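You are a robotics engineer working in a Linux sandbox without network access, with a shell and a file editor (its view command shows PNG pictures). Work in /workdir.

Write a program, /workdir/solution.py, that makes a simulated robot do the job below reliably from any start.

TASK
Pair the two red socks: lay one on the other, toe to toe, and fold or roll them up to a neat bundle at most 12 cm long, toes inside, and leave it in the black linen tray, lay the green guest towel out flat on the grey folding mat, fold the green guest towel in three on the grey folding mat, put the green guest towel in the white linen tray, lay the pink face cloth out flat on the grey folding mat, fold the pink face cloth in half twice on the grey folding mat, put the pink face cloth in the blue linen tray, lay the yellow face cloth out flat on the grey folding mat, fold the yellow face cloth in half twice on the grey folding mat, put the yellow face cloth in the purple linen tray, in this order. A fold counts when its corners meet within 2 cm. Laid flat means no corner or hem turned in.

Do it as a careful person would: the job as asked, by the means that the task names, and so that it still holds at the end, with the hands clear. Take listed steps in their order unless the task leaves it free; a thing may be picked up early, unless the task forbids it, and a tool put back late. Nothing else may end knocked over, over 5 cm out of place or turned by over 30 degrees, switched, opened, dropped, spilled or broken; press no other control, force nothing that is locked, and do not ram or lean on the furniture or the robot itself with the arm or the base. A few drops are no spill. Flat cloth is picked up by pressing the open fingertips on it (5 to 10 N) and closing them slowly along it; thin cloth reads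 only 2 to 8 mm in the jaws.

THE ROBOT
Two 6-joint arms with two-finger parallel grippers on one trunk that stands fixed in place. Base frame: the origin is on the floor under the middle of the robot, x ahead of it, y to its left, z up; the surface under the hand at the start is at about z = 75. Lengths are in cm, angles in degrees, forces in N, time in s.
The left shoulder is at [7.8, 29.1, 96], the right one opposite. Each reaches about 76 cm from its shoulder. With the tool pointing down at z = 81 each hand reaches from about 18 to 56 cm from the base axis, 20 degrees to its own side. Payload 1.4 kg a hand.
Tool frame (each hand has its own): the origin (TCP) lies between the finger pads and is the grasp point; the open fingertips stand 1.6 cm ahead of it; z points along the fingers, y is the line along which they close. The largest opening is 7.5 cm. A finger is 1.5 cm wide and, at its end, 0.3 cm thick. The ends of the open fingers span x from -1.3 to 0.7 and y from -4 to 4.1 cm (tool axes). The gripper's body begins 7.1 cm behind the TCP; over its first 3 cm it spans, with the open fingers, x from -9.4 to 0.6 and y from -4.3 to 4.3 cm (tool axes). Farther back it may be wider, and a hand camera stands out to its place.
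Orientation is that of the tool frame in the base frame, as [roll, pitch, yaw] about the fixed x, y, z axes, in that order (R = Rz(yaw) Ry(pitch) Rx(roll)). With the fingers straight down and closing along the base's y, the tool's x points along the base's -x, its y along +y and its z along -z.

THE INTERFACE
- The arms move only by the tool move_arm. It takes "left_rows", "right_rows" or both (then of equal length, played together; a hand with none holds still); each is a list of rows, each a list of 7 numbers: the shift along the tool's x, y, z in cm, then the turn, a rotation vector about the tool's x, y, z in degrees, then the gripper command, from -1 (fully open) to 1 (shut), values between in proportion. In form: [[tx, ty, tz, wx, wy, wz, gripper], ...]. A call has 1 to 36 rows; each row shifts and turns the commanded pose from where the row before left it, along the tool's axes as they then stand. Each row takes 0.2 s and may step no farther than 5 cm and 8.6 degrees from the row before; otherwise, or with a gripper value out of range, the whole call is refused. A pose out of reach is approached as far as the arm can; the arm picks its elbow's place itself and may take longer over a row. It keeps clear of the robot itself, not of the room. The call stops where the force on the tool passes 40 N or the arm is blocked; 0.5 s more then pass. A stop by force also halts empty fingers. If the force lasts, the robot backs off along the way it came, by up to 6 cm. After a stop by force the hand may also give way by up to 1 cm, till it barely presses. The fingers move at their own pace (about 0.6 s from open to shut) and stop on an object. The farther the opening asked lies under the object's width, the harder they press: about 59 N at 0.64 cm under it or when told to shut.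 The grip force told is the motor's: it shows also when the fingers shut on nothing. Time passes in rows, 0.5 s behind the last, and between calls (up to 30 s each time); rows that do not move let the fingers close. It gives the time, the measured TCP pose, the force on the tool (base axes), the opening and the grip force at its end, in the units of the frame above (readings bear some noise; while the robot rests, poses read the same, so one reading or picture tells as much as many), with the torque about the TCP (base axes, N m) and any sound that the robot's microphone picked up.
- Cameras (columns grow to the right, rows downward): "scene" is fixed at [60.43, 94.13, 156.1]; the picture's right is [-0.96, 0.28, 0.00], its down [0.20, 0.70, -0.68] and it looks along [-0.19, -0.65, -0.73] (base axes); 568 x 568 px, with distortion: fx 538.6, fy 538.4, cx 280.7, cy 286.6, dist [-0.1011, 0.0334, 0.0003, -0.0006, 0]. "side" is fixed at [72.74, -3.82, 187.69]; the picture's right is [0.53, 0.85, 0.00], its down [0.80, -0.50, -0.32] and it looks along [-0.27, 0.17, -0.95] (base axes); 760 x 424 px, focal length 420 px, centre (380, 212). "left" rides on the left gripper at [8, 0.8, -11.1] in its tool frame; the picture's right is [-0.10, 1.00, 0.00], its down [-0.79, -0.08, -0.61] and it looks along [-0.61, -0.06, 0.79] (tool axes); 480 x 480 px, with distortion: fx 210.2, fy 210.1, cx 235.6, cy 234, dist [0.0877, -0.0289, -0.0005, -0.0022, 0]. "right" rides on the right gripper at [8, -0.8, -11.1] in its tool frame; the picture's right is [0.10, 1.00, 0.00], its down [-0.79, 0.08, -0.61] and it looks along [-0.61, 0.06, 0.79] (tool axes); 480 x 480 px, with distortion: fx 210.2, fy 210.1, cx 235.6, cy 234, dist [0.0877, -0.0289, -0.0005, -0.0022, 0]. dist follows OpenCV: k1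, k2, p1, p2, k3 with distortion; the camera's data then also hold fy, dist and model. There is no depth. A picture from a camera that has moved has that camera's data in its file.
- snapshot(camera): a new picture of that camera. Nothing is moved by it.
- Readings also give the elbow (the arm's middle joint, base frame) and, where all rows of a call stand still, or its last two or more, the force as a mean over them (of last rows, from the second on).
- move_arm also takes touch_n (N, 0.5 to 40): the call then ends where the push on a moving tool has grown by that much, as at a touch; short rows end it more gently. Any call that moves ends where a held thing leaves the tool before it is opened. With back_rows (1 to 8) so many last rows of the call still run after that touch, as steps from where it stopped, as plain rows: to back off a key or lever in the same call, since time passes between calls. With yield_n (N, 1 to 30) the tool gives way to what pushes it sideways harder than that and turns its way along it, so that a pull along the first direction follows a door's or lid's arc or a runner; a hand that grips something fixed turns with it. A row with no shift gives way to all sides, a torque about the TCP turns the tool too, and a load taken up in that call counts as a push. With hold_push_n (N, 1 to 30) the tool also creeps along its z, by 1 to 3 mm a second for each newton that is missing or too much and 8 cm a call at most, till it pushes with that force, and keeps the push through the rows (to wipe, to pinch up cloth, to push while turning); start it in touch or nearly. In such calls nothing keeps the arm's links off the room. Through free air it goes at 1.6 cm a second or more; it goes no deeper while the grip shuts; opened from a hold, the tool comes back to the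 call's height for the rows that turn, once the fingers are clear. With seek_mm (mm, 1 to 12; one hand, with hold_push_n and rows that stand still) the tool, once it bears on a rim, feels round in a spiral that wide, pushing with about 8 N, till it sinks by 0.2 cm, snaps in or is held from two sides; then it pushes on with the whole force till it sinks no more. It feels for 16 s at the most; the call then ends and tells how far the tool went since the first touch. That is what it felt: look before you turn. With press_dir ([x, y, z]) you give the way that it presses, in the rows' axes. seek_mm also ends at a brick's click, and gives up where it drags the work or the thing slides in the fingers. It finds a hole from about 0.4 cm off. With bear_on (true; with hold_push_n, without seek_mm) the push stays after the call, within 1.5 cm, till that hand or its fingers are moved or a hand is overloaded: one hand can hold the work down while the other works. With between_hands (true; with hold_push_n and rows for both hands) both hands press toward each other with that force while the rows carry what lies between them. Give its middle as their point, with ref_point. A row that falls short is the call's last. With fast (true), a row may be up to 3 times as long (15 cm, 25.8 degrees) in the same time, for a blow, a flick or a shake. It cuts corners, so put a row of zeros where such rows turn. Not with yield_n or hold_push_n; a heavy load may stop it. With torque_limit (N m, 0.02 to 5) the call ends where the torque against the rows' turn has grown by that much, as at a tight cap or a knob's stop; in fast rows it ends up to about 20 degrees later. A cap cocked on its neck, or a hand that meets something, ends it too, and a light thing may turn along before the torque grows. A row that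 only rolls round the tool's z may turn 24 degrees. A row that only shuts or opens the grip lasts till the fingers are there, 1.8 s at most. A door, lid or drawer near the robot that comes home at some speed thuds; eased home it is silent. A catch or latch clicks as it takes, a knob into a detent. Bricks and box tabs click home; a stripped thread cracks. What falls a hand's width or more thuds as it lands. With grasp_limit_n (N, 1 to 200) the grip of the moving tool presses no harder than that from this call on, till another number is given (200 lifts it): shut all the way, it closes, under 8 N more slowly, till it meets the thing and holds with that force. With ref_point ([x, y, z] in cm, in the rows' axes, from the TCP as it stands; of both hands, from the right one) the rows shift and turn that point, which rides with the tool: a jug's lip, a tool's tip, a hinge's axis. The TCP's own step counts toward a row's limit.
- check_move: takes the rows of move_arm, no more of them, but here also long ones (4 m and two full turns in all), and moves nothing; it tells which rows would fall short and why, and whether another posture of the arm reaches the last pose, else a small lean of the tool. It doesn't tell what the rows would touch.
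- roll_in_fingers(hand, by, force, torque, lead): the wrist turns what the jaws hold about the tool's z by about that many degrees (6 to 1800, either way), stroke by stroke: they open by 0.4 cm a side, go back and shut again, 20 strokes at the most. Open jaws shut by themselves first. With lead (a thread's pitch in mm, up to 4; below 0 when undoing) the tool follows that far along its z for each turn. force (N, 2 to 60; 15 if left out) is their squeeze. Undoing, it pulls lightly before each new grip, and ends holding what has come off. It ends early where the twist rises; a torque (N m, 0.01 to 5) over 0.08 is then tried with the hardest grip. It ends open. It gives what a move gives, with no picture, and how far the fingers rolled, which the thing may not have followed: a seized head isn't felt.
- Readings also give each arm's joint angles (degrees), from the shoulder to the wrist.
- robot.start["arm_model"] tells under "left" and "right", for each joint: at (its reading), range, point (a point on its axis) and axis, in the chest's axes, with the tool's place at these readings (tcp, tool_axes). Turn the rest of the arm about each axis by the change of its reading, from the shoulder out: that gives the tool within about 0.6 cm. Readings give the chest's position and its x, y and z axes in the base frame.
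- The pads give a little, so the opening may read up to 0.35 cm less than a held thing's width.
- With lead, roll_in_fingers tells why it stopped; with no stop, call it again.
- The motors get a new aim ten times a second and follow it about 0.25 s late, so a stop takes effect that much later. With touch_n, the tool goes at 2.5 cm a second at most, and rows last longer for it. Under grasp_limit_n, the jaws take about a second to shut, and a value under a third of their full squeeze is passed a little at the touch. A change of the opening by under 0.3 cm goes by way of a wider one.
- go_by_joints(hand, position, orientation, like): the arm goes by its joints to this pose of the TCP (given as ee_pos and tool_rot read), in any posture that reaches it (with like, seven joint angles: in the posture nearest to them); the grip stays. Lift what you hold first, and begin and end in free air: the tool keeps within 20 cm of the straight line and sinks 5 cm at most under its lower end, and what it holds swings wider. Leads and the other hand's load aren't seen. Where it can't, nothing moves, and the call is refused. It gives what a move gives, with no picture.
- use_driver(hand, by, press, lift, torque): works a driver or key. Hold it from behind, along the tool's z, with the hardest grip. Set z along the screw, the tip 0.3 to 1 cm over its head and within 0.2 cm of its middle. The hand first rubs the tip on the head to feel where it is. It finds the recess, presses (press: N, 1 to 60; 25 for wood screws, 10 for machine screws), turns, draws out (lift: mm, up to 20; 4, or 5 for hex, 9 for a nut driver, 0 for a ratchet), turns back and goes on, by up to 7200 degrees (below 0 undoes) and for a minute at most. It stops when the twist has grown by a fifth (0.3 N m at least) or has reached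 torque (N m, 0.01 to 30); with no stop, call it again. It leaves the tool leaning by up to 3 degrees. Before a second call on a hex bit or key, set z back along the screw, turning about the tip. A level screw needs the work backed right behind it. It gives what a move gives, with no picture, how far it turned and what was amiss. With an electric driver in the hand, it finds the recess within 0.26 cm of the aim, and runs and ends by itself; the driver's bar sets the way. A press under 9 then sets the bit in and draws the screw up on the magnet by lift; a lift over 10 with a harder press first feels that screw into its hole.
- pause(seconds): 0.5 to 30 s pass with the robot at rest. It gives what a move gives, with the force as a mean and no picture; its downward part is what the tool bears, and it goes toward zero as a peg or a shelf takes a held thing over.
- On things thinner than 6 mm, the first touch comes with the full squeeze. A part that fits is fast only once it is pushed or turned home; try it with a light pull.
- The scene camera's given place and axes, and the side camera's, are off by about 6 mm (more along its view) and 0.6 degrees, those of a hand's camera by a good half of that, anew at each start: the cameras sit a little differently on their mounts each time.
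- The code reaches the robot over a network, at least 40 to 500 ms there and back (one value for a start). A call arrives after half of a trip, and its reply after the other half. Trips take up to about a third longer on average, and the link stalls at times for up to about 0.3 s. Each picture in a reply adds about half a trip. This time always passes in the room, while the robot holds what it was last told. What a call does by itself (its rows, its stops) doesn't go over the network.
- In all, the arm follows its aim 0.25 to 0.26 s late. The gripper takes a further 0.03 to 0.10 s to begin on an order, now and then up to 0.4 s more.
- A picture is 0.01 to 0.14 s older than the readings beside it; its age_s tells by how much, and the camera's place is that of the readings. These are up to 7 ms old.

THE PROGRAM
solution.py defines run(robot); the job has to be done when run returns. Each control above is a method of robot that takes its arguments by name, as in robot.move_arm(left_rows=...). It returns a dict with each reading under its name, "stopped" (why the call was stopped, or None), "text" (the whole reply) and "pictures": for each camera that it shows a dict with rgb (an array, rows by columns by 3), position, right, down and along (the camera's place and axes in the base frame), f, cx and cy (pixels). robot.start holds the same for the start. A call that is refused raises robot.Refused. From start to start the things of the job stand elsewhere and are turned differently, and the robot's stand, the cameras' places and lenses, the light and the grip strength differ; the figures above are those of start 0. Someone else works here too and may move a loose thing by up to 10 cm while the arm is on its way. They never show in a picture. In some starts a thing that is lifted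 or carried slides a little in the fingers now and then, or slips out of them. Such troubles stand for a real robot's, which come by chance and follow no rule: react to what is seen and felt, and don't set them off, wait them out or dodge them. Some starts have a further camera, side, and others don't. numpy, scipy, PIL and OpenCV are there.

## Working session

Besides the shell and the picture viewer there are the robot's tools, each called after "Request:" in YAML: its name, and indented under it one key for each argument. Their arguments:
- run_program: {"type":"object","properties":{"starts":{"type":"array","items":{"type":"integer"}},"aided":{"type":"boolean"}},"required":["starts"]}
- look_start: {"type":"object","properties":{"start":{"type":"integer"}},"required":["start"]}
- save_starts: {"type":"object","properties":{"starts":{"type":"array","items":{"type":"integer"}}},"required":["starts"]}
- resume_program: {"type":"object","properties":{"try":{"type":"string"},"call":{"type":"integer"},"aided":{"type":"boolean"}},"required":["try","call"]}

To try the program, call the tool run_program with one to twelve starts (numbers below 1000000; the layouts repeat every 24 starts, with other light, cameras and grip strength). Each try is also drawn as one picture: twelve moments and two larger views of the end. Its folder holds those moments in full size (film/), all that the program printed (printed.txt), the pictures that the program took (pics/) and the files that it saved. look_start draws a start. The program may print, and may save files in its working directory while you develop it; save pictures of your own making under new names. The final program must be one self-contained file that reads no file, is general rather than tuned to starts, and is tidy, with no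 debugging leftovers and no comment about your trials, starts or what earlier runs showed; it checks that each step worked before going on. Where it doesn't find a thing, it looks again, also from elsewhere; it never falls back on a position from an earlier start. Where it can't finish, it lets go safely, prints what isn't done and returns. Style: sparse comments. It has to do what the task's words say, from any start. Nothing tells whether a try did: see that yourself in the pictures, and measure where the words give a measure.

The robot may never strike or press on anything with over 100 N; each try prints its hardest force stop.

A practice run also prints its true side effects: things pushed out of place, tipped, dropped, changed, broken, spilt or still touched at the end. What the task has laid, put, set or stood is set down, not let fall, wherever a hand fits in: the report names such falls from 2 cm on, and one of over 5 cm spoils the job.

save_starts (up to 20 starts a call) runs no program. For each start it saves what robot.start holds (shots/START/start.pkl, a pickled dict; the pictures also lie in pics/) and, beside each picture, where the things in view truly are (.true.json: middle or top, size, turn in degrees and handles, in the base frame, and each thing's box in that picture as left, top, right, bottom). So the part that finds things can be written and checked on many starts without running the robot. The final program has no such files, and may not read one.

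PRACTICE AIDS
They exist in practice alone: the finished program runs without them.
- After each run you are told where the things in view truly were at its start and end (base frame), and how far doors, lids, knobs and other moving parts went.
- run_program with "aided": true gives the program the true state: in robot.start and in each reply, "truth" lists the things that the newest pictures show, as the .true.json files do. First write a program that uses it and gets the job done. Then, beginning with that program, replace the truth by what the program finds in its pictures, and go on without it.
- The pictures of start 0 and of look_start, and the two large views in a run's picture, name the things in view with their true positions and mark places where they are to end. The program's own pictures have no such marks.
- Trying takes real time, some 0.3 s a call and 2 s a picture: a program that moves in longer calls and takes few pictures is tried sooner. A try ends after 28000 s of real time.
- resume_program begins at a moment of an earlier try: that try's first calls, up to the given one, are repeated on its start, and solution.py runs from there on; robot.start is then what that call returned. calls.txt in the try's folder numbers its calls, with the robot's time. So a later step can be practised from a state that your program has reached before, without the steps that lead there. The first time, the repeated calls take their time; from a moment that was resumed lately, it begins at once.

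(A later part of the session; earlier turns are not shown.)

```bash
cd /workdir; cat src/h_fold.py
```

```text
# ---------------------------------------------------------------- folding and putting away

INSET = 2.2  # from a corner along the edge to the fingers


def arcs(grips, height, arc, count=9):
    """For each grip the way over to where it ends, `height` above the mat."""
    paths = {}
    for h, g in grips.items():
        way = at(g.ends, MAT_Z + height) - g.tip
        paths[h] = [(g.tip + way * (1 - math.cos(t)) / 2 + UP * arc * norm(way) / 2 * math.sin(t), g.turned(t / math.pi))
                    for t in np.linspace(0, math.pi, count + 1)[1:]]
    return paths


def handle(quad, way, bias=(0, 0)):
    """A point on the side that faces `way`, off its middle by the share `bias` of its length, and the outward normal."""
    k = side_facing(quad, way)
    a, b = np.roll(quad, -k, 0)[:2]
    return (a + b) / 2 + (b - a) * (unit(b - a) @ bias), outward(quad)[k]


class Folder(Spreader):
    """Folds linen and lays it into its tray."""

    def edge_spot(self, edge, out, layers, skew=0.0, give=12, deeper=0.0, **more):
        """A spot on a straight edge; thick edges need a deeper bite and a lower outer finger."""
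        bite, lip, dip = 1.9 + deeper + 0.5 * self.misses(edge), 1.0, 4.0
        if layers > 1:
            bite, lip = bite + self.robot.vary("bite", 0.4, 0.75) * (layers - 1), self.robot.vary("lip", 0.6, 1.1)
            dip += self.robot.vary("dip", 5.0, 9.0, 14.0) * (layers - 1) ** 0.6
        return Spot(edge - bite * out, heading(out) + skew, give, bite + lip, layers, dip, **more)

    def plan_over(self, spots):
        """Cost and grips for turning these spots over, with either hand at each."""
        plans = []
        for hands in (HANDS, HANDS[::-1]):
            cost, grips = self.plan_pinch(dict(zip(hands, spots)))
            plans.append((cost if cost >= BLOCKED else cost + self.route(arcs(grips, 1.2, 0.6, 3))[0], grips))
        return cheapest(plans)

    def plan_fold(self, quad, k, past, tuck=0.0):
        """Cost, grips and outward heading for laying the corners of side k `past` those across from them.
        The corner farther from the left arm is set in by `tuck`."""
        (a, b, c, d), out, plans = np.roll(quad, -k, 0), outward(quad)[k], []
        farther = np.sign(norm(a - arm_base("left")) - norm(b - arm_base("left")))
        for inset in (INSET, 3.5, 5.0):
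            spots = []
            for s, corner, goal in ((1, a, d), (-1, b, c)):
                edge = corner + s * inset * unit(b - a)
                spot = self.edge_spot(edge, out, 1, -10 * s, 17, turn=20 * s, over=True)
                spot.ends = goal + s * (inset + tuck * (s == farther)) * unit(c - d) + (edge - spot.point) - past * out
                spots.append(spot)
            cost, grips = self.plan_over(spots)
            plans.append((cost + 1.5 * (inset - INSET), grips, out))
            if not BLOCKED < cost < 2.5 * BLOCKED:
                break
        return cheapest(plans)

    def plan_narrow_fold(self, quad, way, bias, past):
        """The same for one hand and the short, double side that faces `way`."""
        (edge, out), goal = handle(quad, way, bias), handle(quad, -way, bias)[0]
        spot = self.edge_spot(edge, out, 2, over=True)
        spot.ends = goal + (edge - spot.point) - past * out
        return (*self.plan_over([spot]), out)

    def turn_over(self, outline, grips, height, arc, away=0.0):
        if not self.pinch(outline, grips):
            return False
        paths = arcs(grips, height, arc)
        self.carry(paths, 2.5)
        self.robot.say("over", *[x for h in grips for x in (self.tip(h) - paths[h][-1][0], self.force(h), self.gap(h))]); self.robot.extra_look(grips)  #DEV
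        self.let_go(grips, away={h: away * unit(g.ends - g.tip[:2]) for h, g in grips.items()})
        return True

    def inspect(self, linen, around, size, layers, stage):
        """The piece's outline, if it is a neat rectangle of that size."""
        outline = self.survey(linen.colour, around, CLOTH_Z + 0.25 * (layers - 1))[0]
        quad = outline.quad()
        neat = outline.misfit(quad) < 1.2 + self.slack and off_square(quad, size) < 1.8 + self.slack
        neat = self.robot.note(stage, linen, outline, neat, size=size)  #DEV
        if not neat:
            raise Upset(f"the {linen.name} lies askew")
        return outline

    def fold(self, linen, outline, plan, act, layers, sizes, stage):
        """Makes the fold that `plan` finds for the piece's corners. Returns the outline and the way the crease faces."""
        self.robot.fresh()  #DEV
        for _ in range(4):
            cost, grips, crease = plan(outline.quad())
            self.robot.planned(stage, linen, outline, cost, grips, crease)  #DEV
            if cost >= BLOCKED:
                break
            if act(outline, grips):
                return self.inspect(linen, self.bound(grips, crease, sizes[1]), sizes[1], layers[1], stage), crease
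            outline = self.inspect(linen, outline.pts, sizes[0], layers[0], "again")
        raise Upset(f"can't get hold of the {linen.name}")

    def bound(self, grips, crease, size):
        """Roughly where a piece lies after a fold."""
        return rectangle(np.mean([g.ends for g in grips.values()], 0) + 3 * crease, heading(crease), (min(size) + 3, max(size)))

    def fold_in_four(self, linen, outline):
        """Returns the outline, its size and layers, and a function that finds where to lift it."""
        whole, half, quarter = (np.divide(linen.size, parts) for parts in ((1, 1), (1, 2), (2, 2)))

        def first(quad):
            plans = [self.plan_fold(quad, k, self.robot.vary("past", 0.5, 1.0), self.robot.vary("tuck", 0.0, 1.2)) for k in range(4)]
            return min(plans, key=lambda plan: plan[0] - plan[2][0])

        def second(quad):
            bias = -crease * self.robot.vary("place", 0.0, 0.2)
            plans = [self.plan_narrow_fold(quad, s * perp(crease), bias, self.robot.vary("past", 0.3, 1.0)) for s in (1, -1)]
            return min(plans, key=lambda plan: plan[0] + 2 * unit(arm_base("left") - quad.mean(0)) @ plan[2])

        def handles(quad):
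            by = self.robot.vary("by", "mid", "near", "corner", "hem", "spine", "knot")
            if by in ("corner", "knot"):
                s = 1 if by == "knot" else -1
                return [(quad[(quad @ (s * (spine + crease))).argmax()], unit(s * (spine + crease)), 1.2 * (s < 0))]
            way, bias = {"mid": (-spine, 0 * crease), "near": (-spine, -0.22 * crease), "hem": (-crease, -0.15 * spine), "spine": (spine, 0 * crease)}[by]
            return [(*handle(quad, way, bias), 0.0)]

        outline, crease = self.fold(linen, outline, first, lambda *a: self.turn_over(*a, 1.8, self.robot.vary("arc", 0.55, 0.8), self.robot.vary("away", 0, 1.5)),
                                    (1, 2), (whole, half), "half")
        outline, spine = self.fold(linen, outline, second, lambda *a: self.turn_over(*a, self.robot.vary("end", 1.9, 2.6), self.robot.vary("arc", 0.6, 0.9), self.robot.vary("away", 0, 1.5)),
                                   (2, 4), (half, quarter), "quarter")
        return outline, quarter, 4, handles

    def plan_lift(self, quad, k):
        """Cost and grips for taking side k by its corners to turn it across the robot's front, and the way to the robot."""
        (a, b), out, plans = np.roll(quad, -k, 0)[:2], outward(quad)[k], []
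        for hands, skew, inset in itertools.product((HANDS, HANDS[::-1]), (10, 30), (INSET, 3.5)):
            over, spots = hands[0] == "left", {}
            turn = wrap(self.world.x[2] + 180 * over - heading(out))
            for h, s, corner in zip(hands, (1, -1), (a, b)):
                spots[h] = self.edge_spot(corner + s * inset * unit(b - a), out, 1, -skew * s, 12 + skew / 2, over=over,
                                          ends=self.berth(21, 10)[:2] + (0, 10 * SIDE[h]), turn=turn + 2 * skew * s * over)
            cost, grips = self.plan_pinch(spots)
            plans.append((cost + skew / 30 + 1.5 * (inset - INSET), grips, -toward(self.world.x[2])))
        return cheapest(plans)

    def far_end(self, linen, guess, ahead):
        """The middle of the piece's end that faces `ahead`, and its outward normal, seen while the hands are full."""
        views = [self.look(name, **({"own": False} if name in HANDS else {})) for name in HANDS + ("scene",)]
        patch, steps = Patch(views, linen.colour, guess, 16), np.arange(-7, 7, 0.1)
        rays = guess + np.arange(-9, 9.1, 0.5)[:, None, None] * perp(ahead) + steps[:, None] * ahead
        value = patch.at(rays)
        hit = (value[:, :-8] > 0.3) & (value[:, 4:-4] > 0) & (value[:, 5:-3] <= 0) & (value[:, 8:] < -0.3)
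        pts = np.array([ray[4 + np.flatnonzero(hits)[-1]] for ray, hits in zip(rays, hit) if hits.any()])
        self.robot.keep("end", views, edge=pts); self.robot.say("far end", len(pts))  #DEV
        if len(pts) < 8:
            return guess, ahead
        for _ in range(2):
            mid, along = line_through(pts)
            off = np.abs(cross(along, pts - mid))
            pts = pts[off <= max(0.3, np.quantile(off, 0.75))]
        along = along if np.ptp(pts @ along) > 9 else perp(ahead)
        return meeting((mid, along), (guess, ahead)), -perp(along)

    def lay_doubled(self, linen, outline, grips):
        """Lifts the towel by one end, lays it down toward the robot and brings that end back over a third of it."""
        if not self.pinch(outline, grips):
            return False
        length, ahead = linen.size[0], toward(self.world.x[2])
        span = norm(grips["left"].spot.point - grips["right"].spot.point) - self.robot.vary("loose", 0.2, 0.8)
        far = self.berth(span, 0)[:2] + 10.5 * ahead

        def way(*stops):
            return [at(far - back * ahead, MAT_Z + height) for back, height in stops]

        self.hoist(grips, *way((0, length)), span)
        down = spaced(way((0, length), (0, length - 2.5), (26, 11.5)), 5) + way((26.5, 10.3), (23.5, 8.8), (20.5, 7), (18, 4.7))
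        self.carry(self.abreast(grips, down, span), 3.0)
        end, out = self.far_end(linen, far, ahead)
        turn = wrap(heading(out) - heading(ahead))
        goal = end - out * (self.robot.vary("reach", 13.6, 14.4) + 1.9)
        self.robot.say("doubling", end - far, turn, self.gap("left"), self.gap("right")); self.robot.landed(linen, end, far, turn)  #DEV
        self.carry({h: [(at(goal + perp(out) * SIDE[h] * span / 2 - out * back, MAT_Z + height), rot([0, 0, turn]) @ g.turned(1))
                        for back, height in ((0.8, 3.2), (0, 1.8))] for h, g in grips.items()}, 1.5)
        self.let_go(grips, away={h: out * self.robot.vary("away", 0, 1.5) for h in HANDS})
        return True

    def fold_in_three(self, linen, outline):
        whole, part, third = (np.multiply(linen.size, (share, 1)) for share in (1, 2 / 3, 1 / 3))

        def first(quad):
            return cheapest([self.plan_lift(quad, k) for k in np.argsort(sides(quad))[:2]])

        def second(quad):
            return self.plan_fold(quad, side_facing(quad, -crease), self.robot.vary("past", 0.0, 0.7))

        def handles(quad):
            by = self.robot.vary("by", "end", "end", "flap", "spine")
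            return [(*handle(quad, way), 0.0) for way in {"end": (perp(crease), -perp(crease)), "flap": (crease,), "spine": (-crease,)}[by]]

        outline, crease = self.fold(linen, outline, first, functools.partial(self.lay_doubled, linen), (1, 2), (whole, part), "part")
        outline, _ = self.fold(linen, outline, second, lambda *a: self.turn_over(*a, 2.3, self.robot.vary("arc", 0.55, 0.8), self.robot.vary("away", 0, 1.5)),
                               (2, 3), (part, third), "third")
        return outline, third, 3, handles

    def plan_stow(self, quad, handles, layers, tray):
        """Cost, grips, the heading along which to lay the piece into the tray, and how much of it hangs."""
        plans, k = [], sides(quad).argmax()
        lie = heading(quad[(k + 1) % 4] - quad[k] + quad[(k + 2) % 4] - quad[(k + 3) % 4])
        for (edge, out, deeper), side in itertools.product(handles, range(0, 4, 1 + (tray.size[0] > tray.size[1]))):
            shortest = wrap(tray.yaw + 90 * side - lie)
            for h, turn in itertools.product(HANDS, (shortest, shortest - math.copysign(360, shortest))):
                spot, way = self.edge_spot(edge, out, layers, deeper=deeper, turn=turn), heading(out) + turn
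                spot.ends = tray.centre + rot([0, 0, turn])[:2, :2] @ (spot.point - quad.mean(0)) + 0.5 * toward(way)
                if abs(turn) < 230 and norm(spot.ends - arm_base(h)) < 70:
                    cost, grips = self.plan_pinch({h: spot})
                    R, hang = grips[h].turned(1), ((spot.point - quad) @ out).max()
                    cost += 2 * self.route({h: [(at(spot.ends - toward(way) * hang, MAT_Z + hang + 5), R),
                                                (at(spot.ends, MAT_Z + 1.5), R)]})[0]
                    plans.append((cost + abs(turn) / 180, grips, way, hang))
        return cheapest(plans + [(99.0, None, 0.0, 0.0)])

    def moved_tray(self, hand, tray):
        """How far the tray has been turned, if it was moved, judged from the hand that hovers over it and the fixed camera."""
        centre, yaw = tray.centre, tray.yaw
        views = [self.look(hand), self.look("scene")]
        seen = tray.update(views)
        self.robot.keep("recheck", views); self.robot.say("recheck", seen, tray.centre - centre, self.robot.tray_error(tray))  #DEV
        if not seen or norm(tray.centre - centre) < 2.5:
            tray.centre, tray.yaw = centre, yaw
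        return wrap(tray.yaw - yaw, 90)

    def lay_in(self, grips, tray, way, hang, layers):
        """Peels the piece off the mat, carries it hanging and lays it into the tray, trailing."""
        (h, grip), = grips.items()
        back, top = at(toward(grip.out + 180), 0), MAT_Z + hang + 5.5
        drag, ends = self.robot.vary("drag", 0.0, 1.5) + hang / 25, grip.ends - tray.centre
        peel = self.robot.vary("peel", 0.85, 0.3)
        up = [grip.tip + (peel * back + UP) * hang * t for t in (0.3, 0.6, 0.9)]
        over = spaced([up[-1], at(up[-1], top), at(grip.ends - toward(way) * (hang + drag - 1), top)])
        shares = np.r_[[0] * len(up), np.linspace(0, 1, len(over))]
        self.carry({h: [(p, grip.turned(t)) for p, t in zip(up + over, shares)]}, 3.5)
        turn = self.moved_tray(h, tray)
        ahead, R = at(toward(way + turn), 0), rot([0, 0, turn]) @ grip.turned(1)
        R2 = tipped(ahead[:2], -self.robot.vary("tilt", 0, 30)) @ R
        end = at(tray.centre, MAT_Z + 0.6 + 0.25 * layers) + rot([0, 0, turn]) @ at(ends, 0)
        run, fall = ahead * (hang + drag - 1), UP * (hang - 1)
        down = [(at(end - run, top), R)] + [(end - run * (1 - t - 0.3 * t * (1 - t)) + fall * (1 - t + 0.3 * t * (1 - t)),
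                                             between((end, R), (end, R2), t)[1]) for t in np.linspace(0, 1, 6)]
        self.carry({h: down}, 2.0)
        self.robot.say("in", self.tip(h) - end, self.force(h), self.gap(h)); self.robot.extra_look(grips)  #DEV
        self.let_go(grips, self.robot.vary("open", 2.0, 3.5))

    def stow(self, linen, outline, size, layers, handles):
        tray = self.find_tray(linen.tray)
        self.robot.fresh()  #DEV
        for _ in range(4):
            quad = outline.quad()
            cost, grips, way, hang = self.plan_stow(quad, handles(quad), layers, tray)
            if cost >= BLOCKED:
                self.robot.say('blocked', cost, self.robot.V)  #DEV
                cost, grips, way, hang = self.plan_stow(quad, [(*handle(quad, out), 0.0) for out in outward(quad)], layers, tray)
                self.robot.V["by"] = (0, "any")  #DEV
            self.robot.planned("stow", linen, outline, cost, grips, toward(way))  #DEV
            if cost >= 2 * BLOCKED:
                raise Failed(f"can't bring the {linen.name} to the {linen.tray} linen tray")
            if self.pinch(outline, grips):
                self.lay_in(grips, tray, way, hang, layers)
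                outline = self.inspect(linen, tray.corners(), size, layers, "stowed")
                if tray.beyond(outline.pts).max() < 1.0 + self.slack:
                    return
                break
            outline = self.inspect(linen, outline.pts, size, layers, "again")
        raise Upset(f"the {linen.name} isn't in its tray")

    def do_linen(self, linen):
        fold = self.fold_in_three if linen.size[0] > linen.size[1] else self.fold_in_four
        for attempt, self.slack in enumerate((0.0, 0.0, 0.0, 0.3, 0.6, 1.0)):
            try:
                return self.stow(linen, *fold(linen, self.lay_out(linen, attempt > 0)))
            except Upset as upset:
                self.robot.say("UPSET", upset)  #DEV
                self.stand_down()
        raise Failed(f"the {linen.name} won't fold neatly")
```

```bash
cd /workdir; cat src/i_socks.py src/j_job.py src/dev.py
```

```text
# ---------------------------------------------------------------- socks

SOCK_AREA, SOCK_LENGTH = 182.0, 31.0
SOCK_BITE = 2.0


def flat_sock(outline, most):
    """The piece as a sock, if it is as long as one and covers at most `most` times as much."""
    if not 0.75 < outline.area / SOCK_AREA < most or outline.length() < 0.8 * SOCK_LENGTH:
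        return None
    sock = Sock(outline)
    return sock if abs(sock.length - SOCK_LENGTH) < 2.5 else None


class Valet(Folder):
    """Pairs the socks, too."""

    def end_spot(self, end, way, bite, lip, layers=1, dip=4.0, **more):
        bite += 0.6 * self.misses(end)
        return Spot(end - bite * way, heading(way), 25, bite + lip, layers, dip, **more), bite

    def plan_stack(self, top, low):
        """Cost and grips for laying one sock on the other by toe and cuff."""
        spots = []
        for end, way, goal, goal_way, bite, past in ((top.cuff, top.leg, low.cuff, low.leg, SOCK_BITE, 0.9),
                                                     (top.toe, top.foot, low.toe, low.foot, SOCK_BITE + 0.4, 1.5)):
            spot, bite = self.end_spot(end, way, bite, 1.2, turn=wrap(heading(goal_way) - heading(way)))
            spot.ends = goal - (bite - past) * goal_way
            spots.append(spot)
        plans = []
        for hands in (HANDS, HANDS[::-1]):
            cost, grips = self.plan_pinch(dict(zip(hands, spots)))
            cost += self.route({h: [(at(g.ends, MAT_Z + 1.2), g.turned(1))] for h, g in grips.items()})[0]
            plans.append((cost + abs(spots[0].turn) / 20, grips, top, low))
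        return cheapest(plans)

    def stack(self, socks):
        """Lifts one sock by its ends and trails it onto the other, heel first. False if that can't be done."""
        cost, grips, top, low = min((self.plan_stack(*pair) for pair in (socks, socks[::-1])),
                                    key=lambda plan: plan[0] + norm(plan[3].bend - self.on_mat(-6, 0)) / 3)
        self.robot.say("stack", cost, top.bend, low.bend)  #DEV
        if cost >= BLOCKED:
            return False
        if self.pinch(top.outline, grips):
            heel = at(low.bend - sum(g.ends for g in grips.values()) / 2, 0)
            sag, heel, paths = norm(heel), unit(heel), {}
            for h, g in grips.items():
                end = at(g.ends, MAT_Z + 1.2)
                stops = [g.tip, g.tip + heel * 2 + UP * (sag + 5), end + heel * (sag + 3) + UP * (sag + 4), end + heel * 1.5 + UP * 0.8]
                paths[h] = [(p, g.turned(min(1, k / 5))) for k, p in enumerate(
                    [p for a, b in zip(stops, stops[1:]) for p in np.linspace(a, b, 4)[1:]] + [end])]
            self.carry(paths, 3.0)
            self.let_go(grips)
        return True

    def straighten(self, outline, lane):
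        """Takes a sock, or a tangle of both, by one end and lays it across the mat, toe to the right."""
        P, plans = outline.pts, []
        for p in (P[i] for i in np.unravel_index(spatial.distance.cdist(P, P).argmax(), (len(P),) * 2)):
            way = unit(p - outline.cells[np.linalg.norm(outline.cells - p, axis=1) < 6].mean(0))
            spot = self.end_spot(p, way, 3.0, 1.0)[0]
            plans += [self.plan_pinch({h: spot}) for h in HANDS if self.misses(p) < 2]
        cost, grips = cheapest(plans + [(BLOCKED, None)])
        grips = grips if cost < BLOCKED else self.any_hold(outline)
        if self.pinch(outline, grips):
            self.drape(grips, SOCK_LENGTH, (lane,), (90, 270))

    def fold_socks(self, outline, plan, height):
        """One fold of the pair; the outline after it."""
        for _ in range(3):
            cost, grips = self.plan_over([plan(outline)])
            done = cost < BLOCKED and self.turn_over(outline, grips, height, 0.75)
            before, outline = outline, self.survey("red", outline.pts, CLOTH_Z + 0.8)[0]
            self.robot.socks("fold", outline)  #DEV
            if done and outline.length() < 0.75 * before.length():
                return outline
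            if abs(outline.length() - before.length()) > 2.5:
                break
        raise Upset("the socks won't fold")

    def bundle(self, pair):
        """Folds the feet onto the legs, then the heels over the toes. Returns the outline."""
        def feet(outline):
            sock = Sock(outline)
            spot, bite = self.end_spot(sock.toe, sock.foot, 3.0, 1.2, 2, self.robot.vary("toedip", 7.0, 13.0))
            inner = perp(sock.leg) * np.sign(cross(sock.leg, sock.foot))
            spot.ends = sock.bend + sock.leg * (norm(sock.toe - sock.bend) - bite - self.robot.vary("short", 3.8, 4.8)) + self.robot.vary("inner", 1.0, 1.8) * inner
            spot.turn = wrap(heading(sock.leg) - heading(-sock.foot))
            return spot

        def heels(outline):
            rel = outline.cells - outline.centre
            along = (rel @ pair.leg)[np.abs(cross(pair.leg, rel)) < 1]
            spot, _ = self.end_spot(outline.centre + pair.leg * along.min(), -pair.leg, 3.0, 1.6, 4, self.robot.vary("heeldip", 12.0, 18.0))
            spot.ends = outline.centre + pair.leg * (along.max() - self.robot.vary("cover", -0.5, -1.5, 0.8))
            return spot

        outline = self.fold_socks(self.fold_socks(pair.outline, feet, 1.5), heels, 2.6)
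        if outline.length() > 11.8 + self.slack:
            raise Upset("the bundle is too long")
        return outline

    def stow_bundle(self, outline, along):
        """Grips the bundle across its whole width, so that it stays shut, and sets it down in the black tray."""
        tray = self.find_tray("black")
        for _ in range(3):
            spot = Spot(outline.centre - perp(along) * 3.75, heading(perp(along)), 15, 7.5, 1.3, 0.0)
            cost, grips = cheapest([(cost + max(0.0, norm(tray.centre - arm_base(h)) - 55), grips)
                                    for h in HANDS for cost, grips in [self.plan_pinch({h: spot})]])
            if self.pinch(outline, grips, hover=6):
                break
            outline = self.survey("red", outline.pts, CLOTH_Z + 1.0)[0]
            if outline.length() > 11.8 + self.slack:
                raise Upset("the bundle has come open")
        else:
            raise Upset("can't get hold of the bundle")
        (h, grip), = grips.items()
        way = unit(tray.centre - arm_base(h))
        short = way * np.clip(norm(tray.centre - arm_base(h)) - 64, 0, 2.5)
        over = spaced([grip.tip, grip.tip + UP * 12, at(tray.centre - short, MAT_Z + 14)])
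        turn = wrap(heading(way) - grip.yaw)
        self.carry({h: [(p, tool_frame(grip.yaw + turn * t)) for p, t in zip(over, np.linspace(0, 1, len(over)))]})
        self.moved_tray(h, tray)
        self.carry({h: [(at(tray.centre - short, MAT_Z + z), tool_frame(heading(way))) for z in (14, 8, 2)]})
        self.robot.say("in", self.tip(h), self.force(h), self.gap(h))  #DEV
        self.let_go(grips, 5.0, {h: -way * 2}, 7.0)
        outline = self.survey("red", tray.corners(), CLOTH_Z + 1.2)[0]
        self.robot.socks("stowed", outline)  #DEV
        if outline.length() > 14.5 + self.slack or tray.beyond(outline.pts).max() > 1.5 + self.slack:
            raise Upset("the bundle isn't neatly in its tray")

    def do_socks(self):
        around, self.slack, afresh = self.world.mat(shrink=2), self.robot.vary("sockslack", 0.0), False
        for _ in range(16):
            pieces = self.survey("red", around)[:2]
            self.robot.socks("look", pieces[0])  #DEV
            socks = [None if afresh else flat_sock(piece, 1.2 if len(pieces) == 2 else 1.45) for piece in pieces]
            around, afresh = np.concatenate([self.world.mat(shrink=2)] + [piece.pts for piece in pieces]), False
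            try:
                if len(pieces) == 1 and socks[0]:
                    return self.stow_bundle(self.bundle(socks[0]), socks[0].leg)
                if not (len(pieces) == 2 and all(socks) and self.stack(socks)):
                    k = socks.index(None) if None in socks else int(np.argmax([piece.centre[0] for piece in pieces]))
                    rest = pieces[k - 1].centre - self.on_mat(0, 0)
                    self.straighten(pieces[k], -3 if len(pieces) == 1 else -7 if rest[0] > 0 else 9)
                elif not self.missed:
                    around = min(pieces, key=lambda piece: norm(piece.centre - self.tip("left")[:2] / 2 - self.tip("right")[:2] / 2)).pts
            except Upset as upset:
                self.robot.say("UPSET", upset)  #DEV
                self.stand_down()
                self.slack, afresh, around = self.slack + 0.3, True, None
        raise Failed("the red socks won't make a neat bundle")
# ---------------------------------------------------------------- the job

LINENS = (Linen("green", "guest towel", (39.3, 25.2), "white"), Linen("pink", "face cloth", (24.5, 24.5), "blue"),
          Linen("yellow", "face cloth", (24.5, 24.5), "purple"))


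def run(robot):
    valet = Valet(robot)
    steps = [("pairing the red socks and leaving them in the black tray", valet.do_socks)]
    steps += [(f"folding the {linen.name} and putting it in the {linen.tray} tray", functools.partial(valet.do_linen, linen))
              for linen in LINENS]
    try:
        valet.get_bearings()
        while steps:
            steps[0][1]()
            steps.pop(0)
    except (Failed, Upset, robot.Refused) as trouble:
        print(f"Stopped: {trouble}. Not done: {'; '.join(name for name, _ in steps)}.")
    valet.stand_down()
import os, pickle, time, json, traceback
class TimeUp(BaseException): pass
TRAYNAME={'black':'linen sock','white':'linen towel','blue':'linen pink','purple':'linen yellow'}
def plain(v):
    if isinstance(v,np.ndarray): return np.round(v,2).tolist()
    if isinstance(v,(np.floating,float)): return round(float(v),3)
    if isinstance(v,(np.integer,np.bool_)): return v.item()
    if isinstance(v,dict): return {k:plain(x) for k,x in v.items()}
    if isinstance(v,(list,tuple)): return [plain(x) for x in v]
    return v
def fold_error(stage,C,quad):
    """oracle: how far corners that should meet are apart"""
    C=C[:,:2]; D=np.linalg.norm(C[:,None]-C,axis=-1)
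    if stage=='half': return min(max(D[0,1],D[2,3]),max(D[1,2],D[0,3]))
    if stage=='quarter': return D.max()
    if stage=='third': return np.linalg.norm(quad[:,None]-C,axis=-1).min(1).max()
    pairs=[(0,1),(2,3)] if D[0,1]+D[2,3]<D[1,2]+D[0,3] and abs(D[0,1]-25)<4 else [(1,2),(3,0)]
    d=np.sort(np.linalg.norm(C[:,None]-quad,axis=-1).min(1)); return max(d[1],abs(d[2]-13),abs(d[3]-13))
class Tap:
    """dev only: records every call"""
    def __init__(self, robot, cap=1e9):
        self.r=robot; self.start=robot.start; self.Refused=robot.Refused; self.t0=time.time(); self.time=robot.start.get('time_s',0); self.cap=cap
        self.f=open('log.pkl','wb'); self.out=open('say.txt','w'); self.n=0; self.P={}; self.V={}; self.plan={}
        self.no=int(os.getcwd().split('start')[-1].split('_')[0]); self.T={}; self.take(robot.start); self.k=0; self.rng=np.random.default_rng(self.no+int(self.t0)%1000*1000)
        self.use_oracle=False
    def take(self,r):
        k=0
        for t in r.get('truth',[]):
            n=t['name']
            if n=='red sock': n+=str(k); k+=1
            self.T[n]=t
    def __getattr__(self, name):
        def call(**kw):
            if time.time()-self.t0>self.cap: raise TimeUp()
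            r=getattr(self.r,name)(**kw); self.n+=1
            self.take(r)
            if 'time_s' in r: self.time=r['time_s']
            pickle.dump((name,kw,{k:v for k,v in r.items() if k!='pictures'},time.time()-self.t0),self.f); self.f.flush()
            if name=='move_arm':
                w=[l for l in r['text'].split('\n') if not l.startswith(('time_s','left_','right_','chest','left joints allow','right joints allow','stops so far')) and 'changed by as much' not in l]
                if w: self.say('   !',' | '.join(w).replace(', approached as far as the arm can','')[:200])
            return r
        return call
    def say(self,*a):
        f=lambda x:np.round(x,2 if np.size(x)==1 else 1).tolist() if isinstance(x,(np.ndarray,float,np.floating)) else x
        print('[#%d %.0f/%.0f]'%(self.n,self.time,time.time()-self.t0),*[str(f(x)).replace(', ',',') for x in a],file=self.out,flush=True)
    def off(self):
        return at(self.rig.world.x[:2]-np.array(self.T['grey folding mat']['top'][:2]),0)
    def true(self,name,key='own_corners'):
        return np.array(self.T[name][key])+self.off() if name in self.T and 'grey folding mat' in self.T else None
    def tray_error(self,tray):
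        t=self.true(TRAYNAME[tray.colour],'top')
        return None if t is None else tray.centre-t[:2]
    def keep(self,tag,views,found=(),**more):
        self.k+=1; os.makedirs('v',exist_ok=True)
        vs=[]
        for view in views:
            d={k:v for k,v in view.__dict__.items() if k not in('ch','free')}; d['free']=np.packbits(view.free>0.5); d['cast']=self.rig.world.cast.get(view.name); vs.append(d)
        pickle.dump(dict(views=vs,mat=self.rig.world.x[:3].copy(),T=dict(self.T),n=self.n,pts=[o.pts for o in found],z=found[0].patch.z if found else 75.7,**more),open('v/%03d_%s.pkl'%(self.k,tag),'wb'))
    def extra_look(self,hands,cam=None):
        if self.P.get('extra'):
            for h in ([cam] if cam else hands): self.keep('extra',[self.rig.look(h,own=False)])
    def vary(self,name,*options,names=None):
        if name in self.P: return self.P[name]
        if name not in self.V:
            i=self.rng.integers(len(options)); self.V[name]=(i,names[i] if names else options[i])
        return options[self.V[name][0]]
    def fresh(self,*names):
        self.V={k:v for k,v in self.V.items() if names and k not in names}
    def result(self,**kw):
        kw.update(k=self.k,no=self.no,n=self.n,t=self.time,V={k:v[1] for k,v in self.V.items()})
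        print(json.dumps(plain(kw)),file=open('res.jsonl','a'))
    def oracle(self,linen,rated,known):
        C=self.true(linen.name)
        if C is None: return self.say('   cand',[round(p,2) for c,p in rated if p>0.15])
        pickle.dump((self.k,linen.colour,known),open('known.pkl','ab'))
        d=[np.linalg.norm(C[:,:2]-c.point,axis=1).min() for c,_ in rated]
        self.say('   cand',[(round(p,2),round(float(x),1)) for (c,p),x in zip(rated,d) if p>0.15 or x<2])
    def pinched(self,grips):
        f=self.rig; self.say('shut',*[x for h in grips for x in (f.tip(h),f.force(h),f.gap(h),f.now[h+'_gripper_force'])])
        for h,g in grips.items():
            self.result(what='pinch',hand=h,gap=f.gap(h),tip=g.tip,point=g.spot.point,out=g.out,opening=g.spot.opening,dip=g.spot.dip,layers=g.spot.layers,force=f.force(h),height=g.spot.height,over=g.spot.over,lean=math.degrees(math.acos(min(1,-g.axes[2,2]))))
    def planned(self,stage,linen,outline,cost,grips,way):
        self.say('PLAN',stage,cost,list(grips or ()),way,{k:v[1] for k,v in self.V.items()})
        self.plan=dict(q0=outline.quad(),C0=self.true(linen.name),way=way,cost=cost,k0=self.k,grips={h:(g.spot.point,g.spot.ends,g.out) for h,g in (grips or {}).items()})
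    def note(self,stage,linen,outline,verdict=None,**more):
        q=outline.quad(); C=self.true(linen.name); err=None; t=self.T.get(linen.name,{})
        if C is not None and stage not in('flat','again'):
            err=fold_error({'stowed':'third' if linen.colour=='green' else 'quarter'}.get(stage,stage.split('_')[-1]),C,q)
        self.say('NOTE',stage,verdict,sides(q),'misfit',outline.misfit(q),'off',off_square(q,more.get('size',linen.size)),'err',err,t.get('lies_open'),t.get('top_z'),C)
        tray=self.rig.trays[linen.tray]
        self.result(what=stage,name=linen.name,C=C,quad=q,misfit=outline.misfit(q),err=err,verdict=verdict,open=t.get('lies_open'),top=t.get('top_z'),
                    tray=(tray.centre,tray.yaw),F=self.true(linen.name,'corners'),**(self.plan if stage!='flat' else {}),**more)
        if self.use_oracle and err is not None: return err<self.use_oracle or stage=='stowed'
        return verdict
    def landed(self,linen,end,far,turn):
        self.result(what='landed',C=self.true(linen.name),end=end,far=far,turn=turn)
    def socks(self,stage,outline):
        T=None
        if 'red sock1' in self.T: T=np.array([np.r_[self.true('red sock%d'%k),[self.true('red sock%d'%k,'neck')]] for k in (0,1)])
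        self.say('SOCKS',stage,outline.area,outline.length(),None if T is None else np.linalg.norm(T[0]-T[1],axis=1))
        self.result(what='sock'+stage,T=T,area=outline.area,length=outline.length(),centre=outline.centre,F=[self.true('red sock%d'%k,'corners') for k in (0,1)] if T is not None else None)
```

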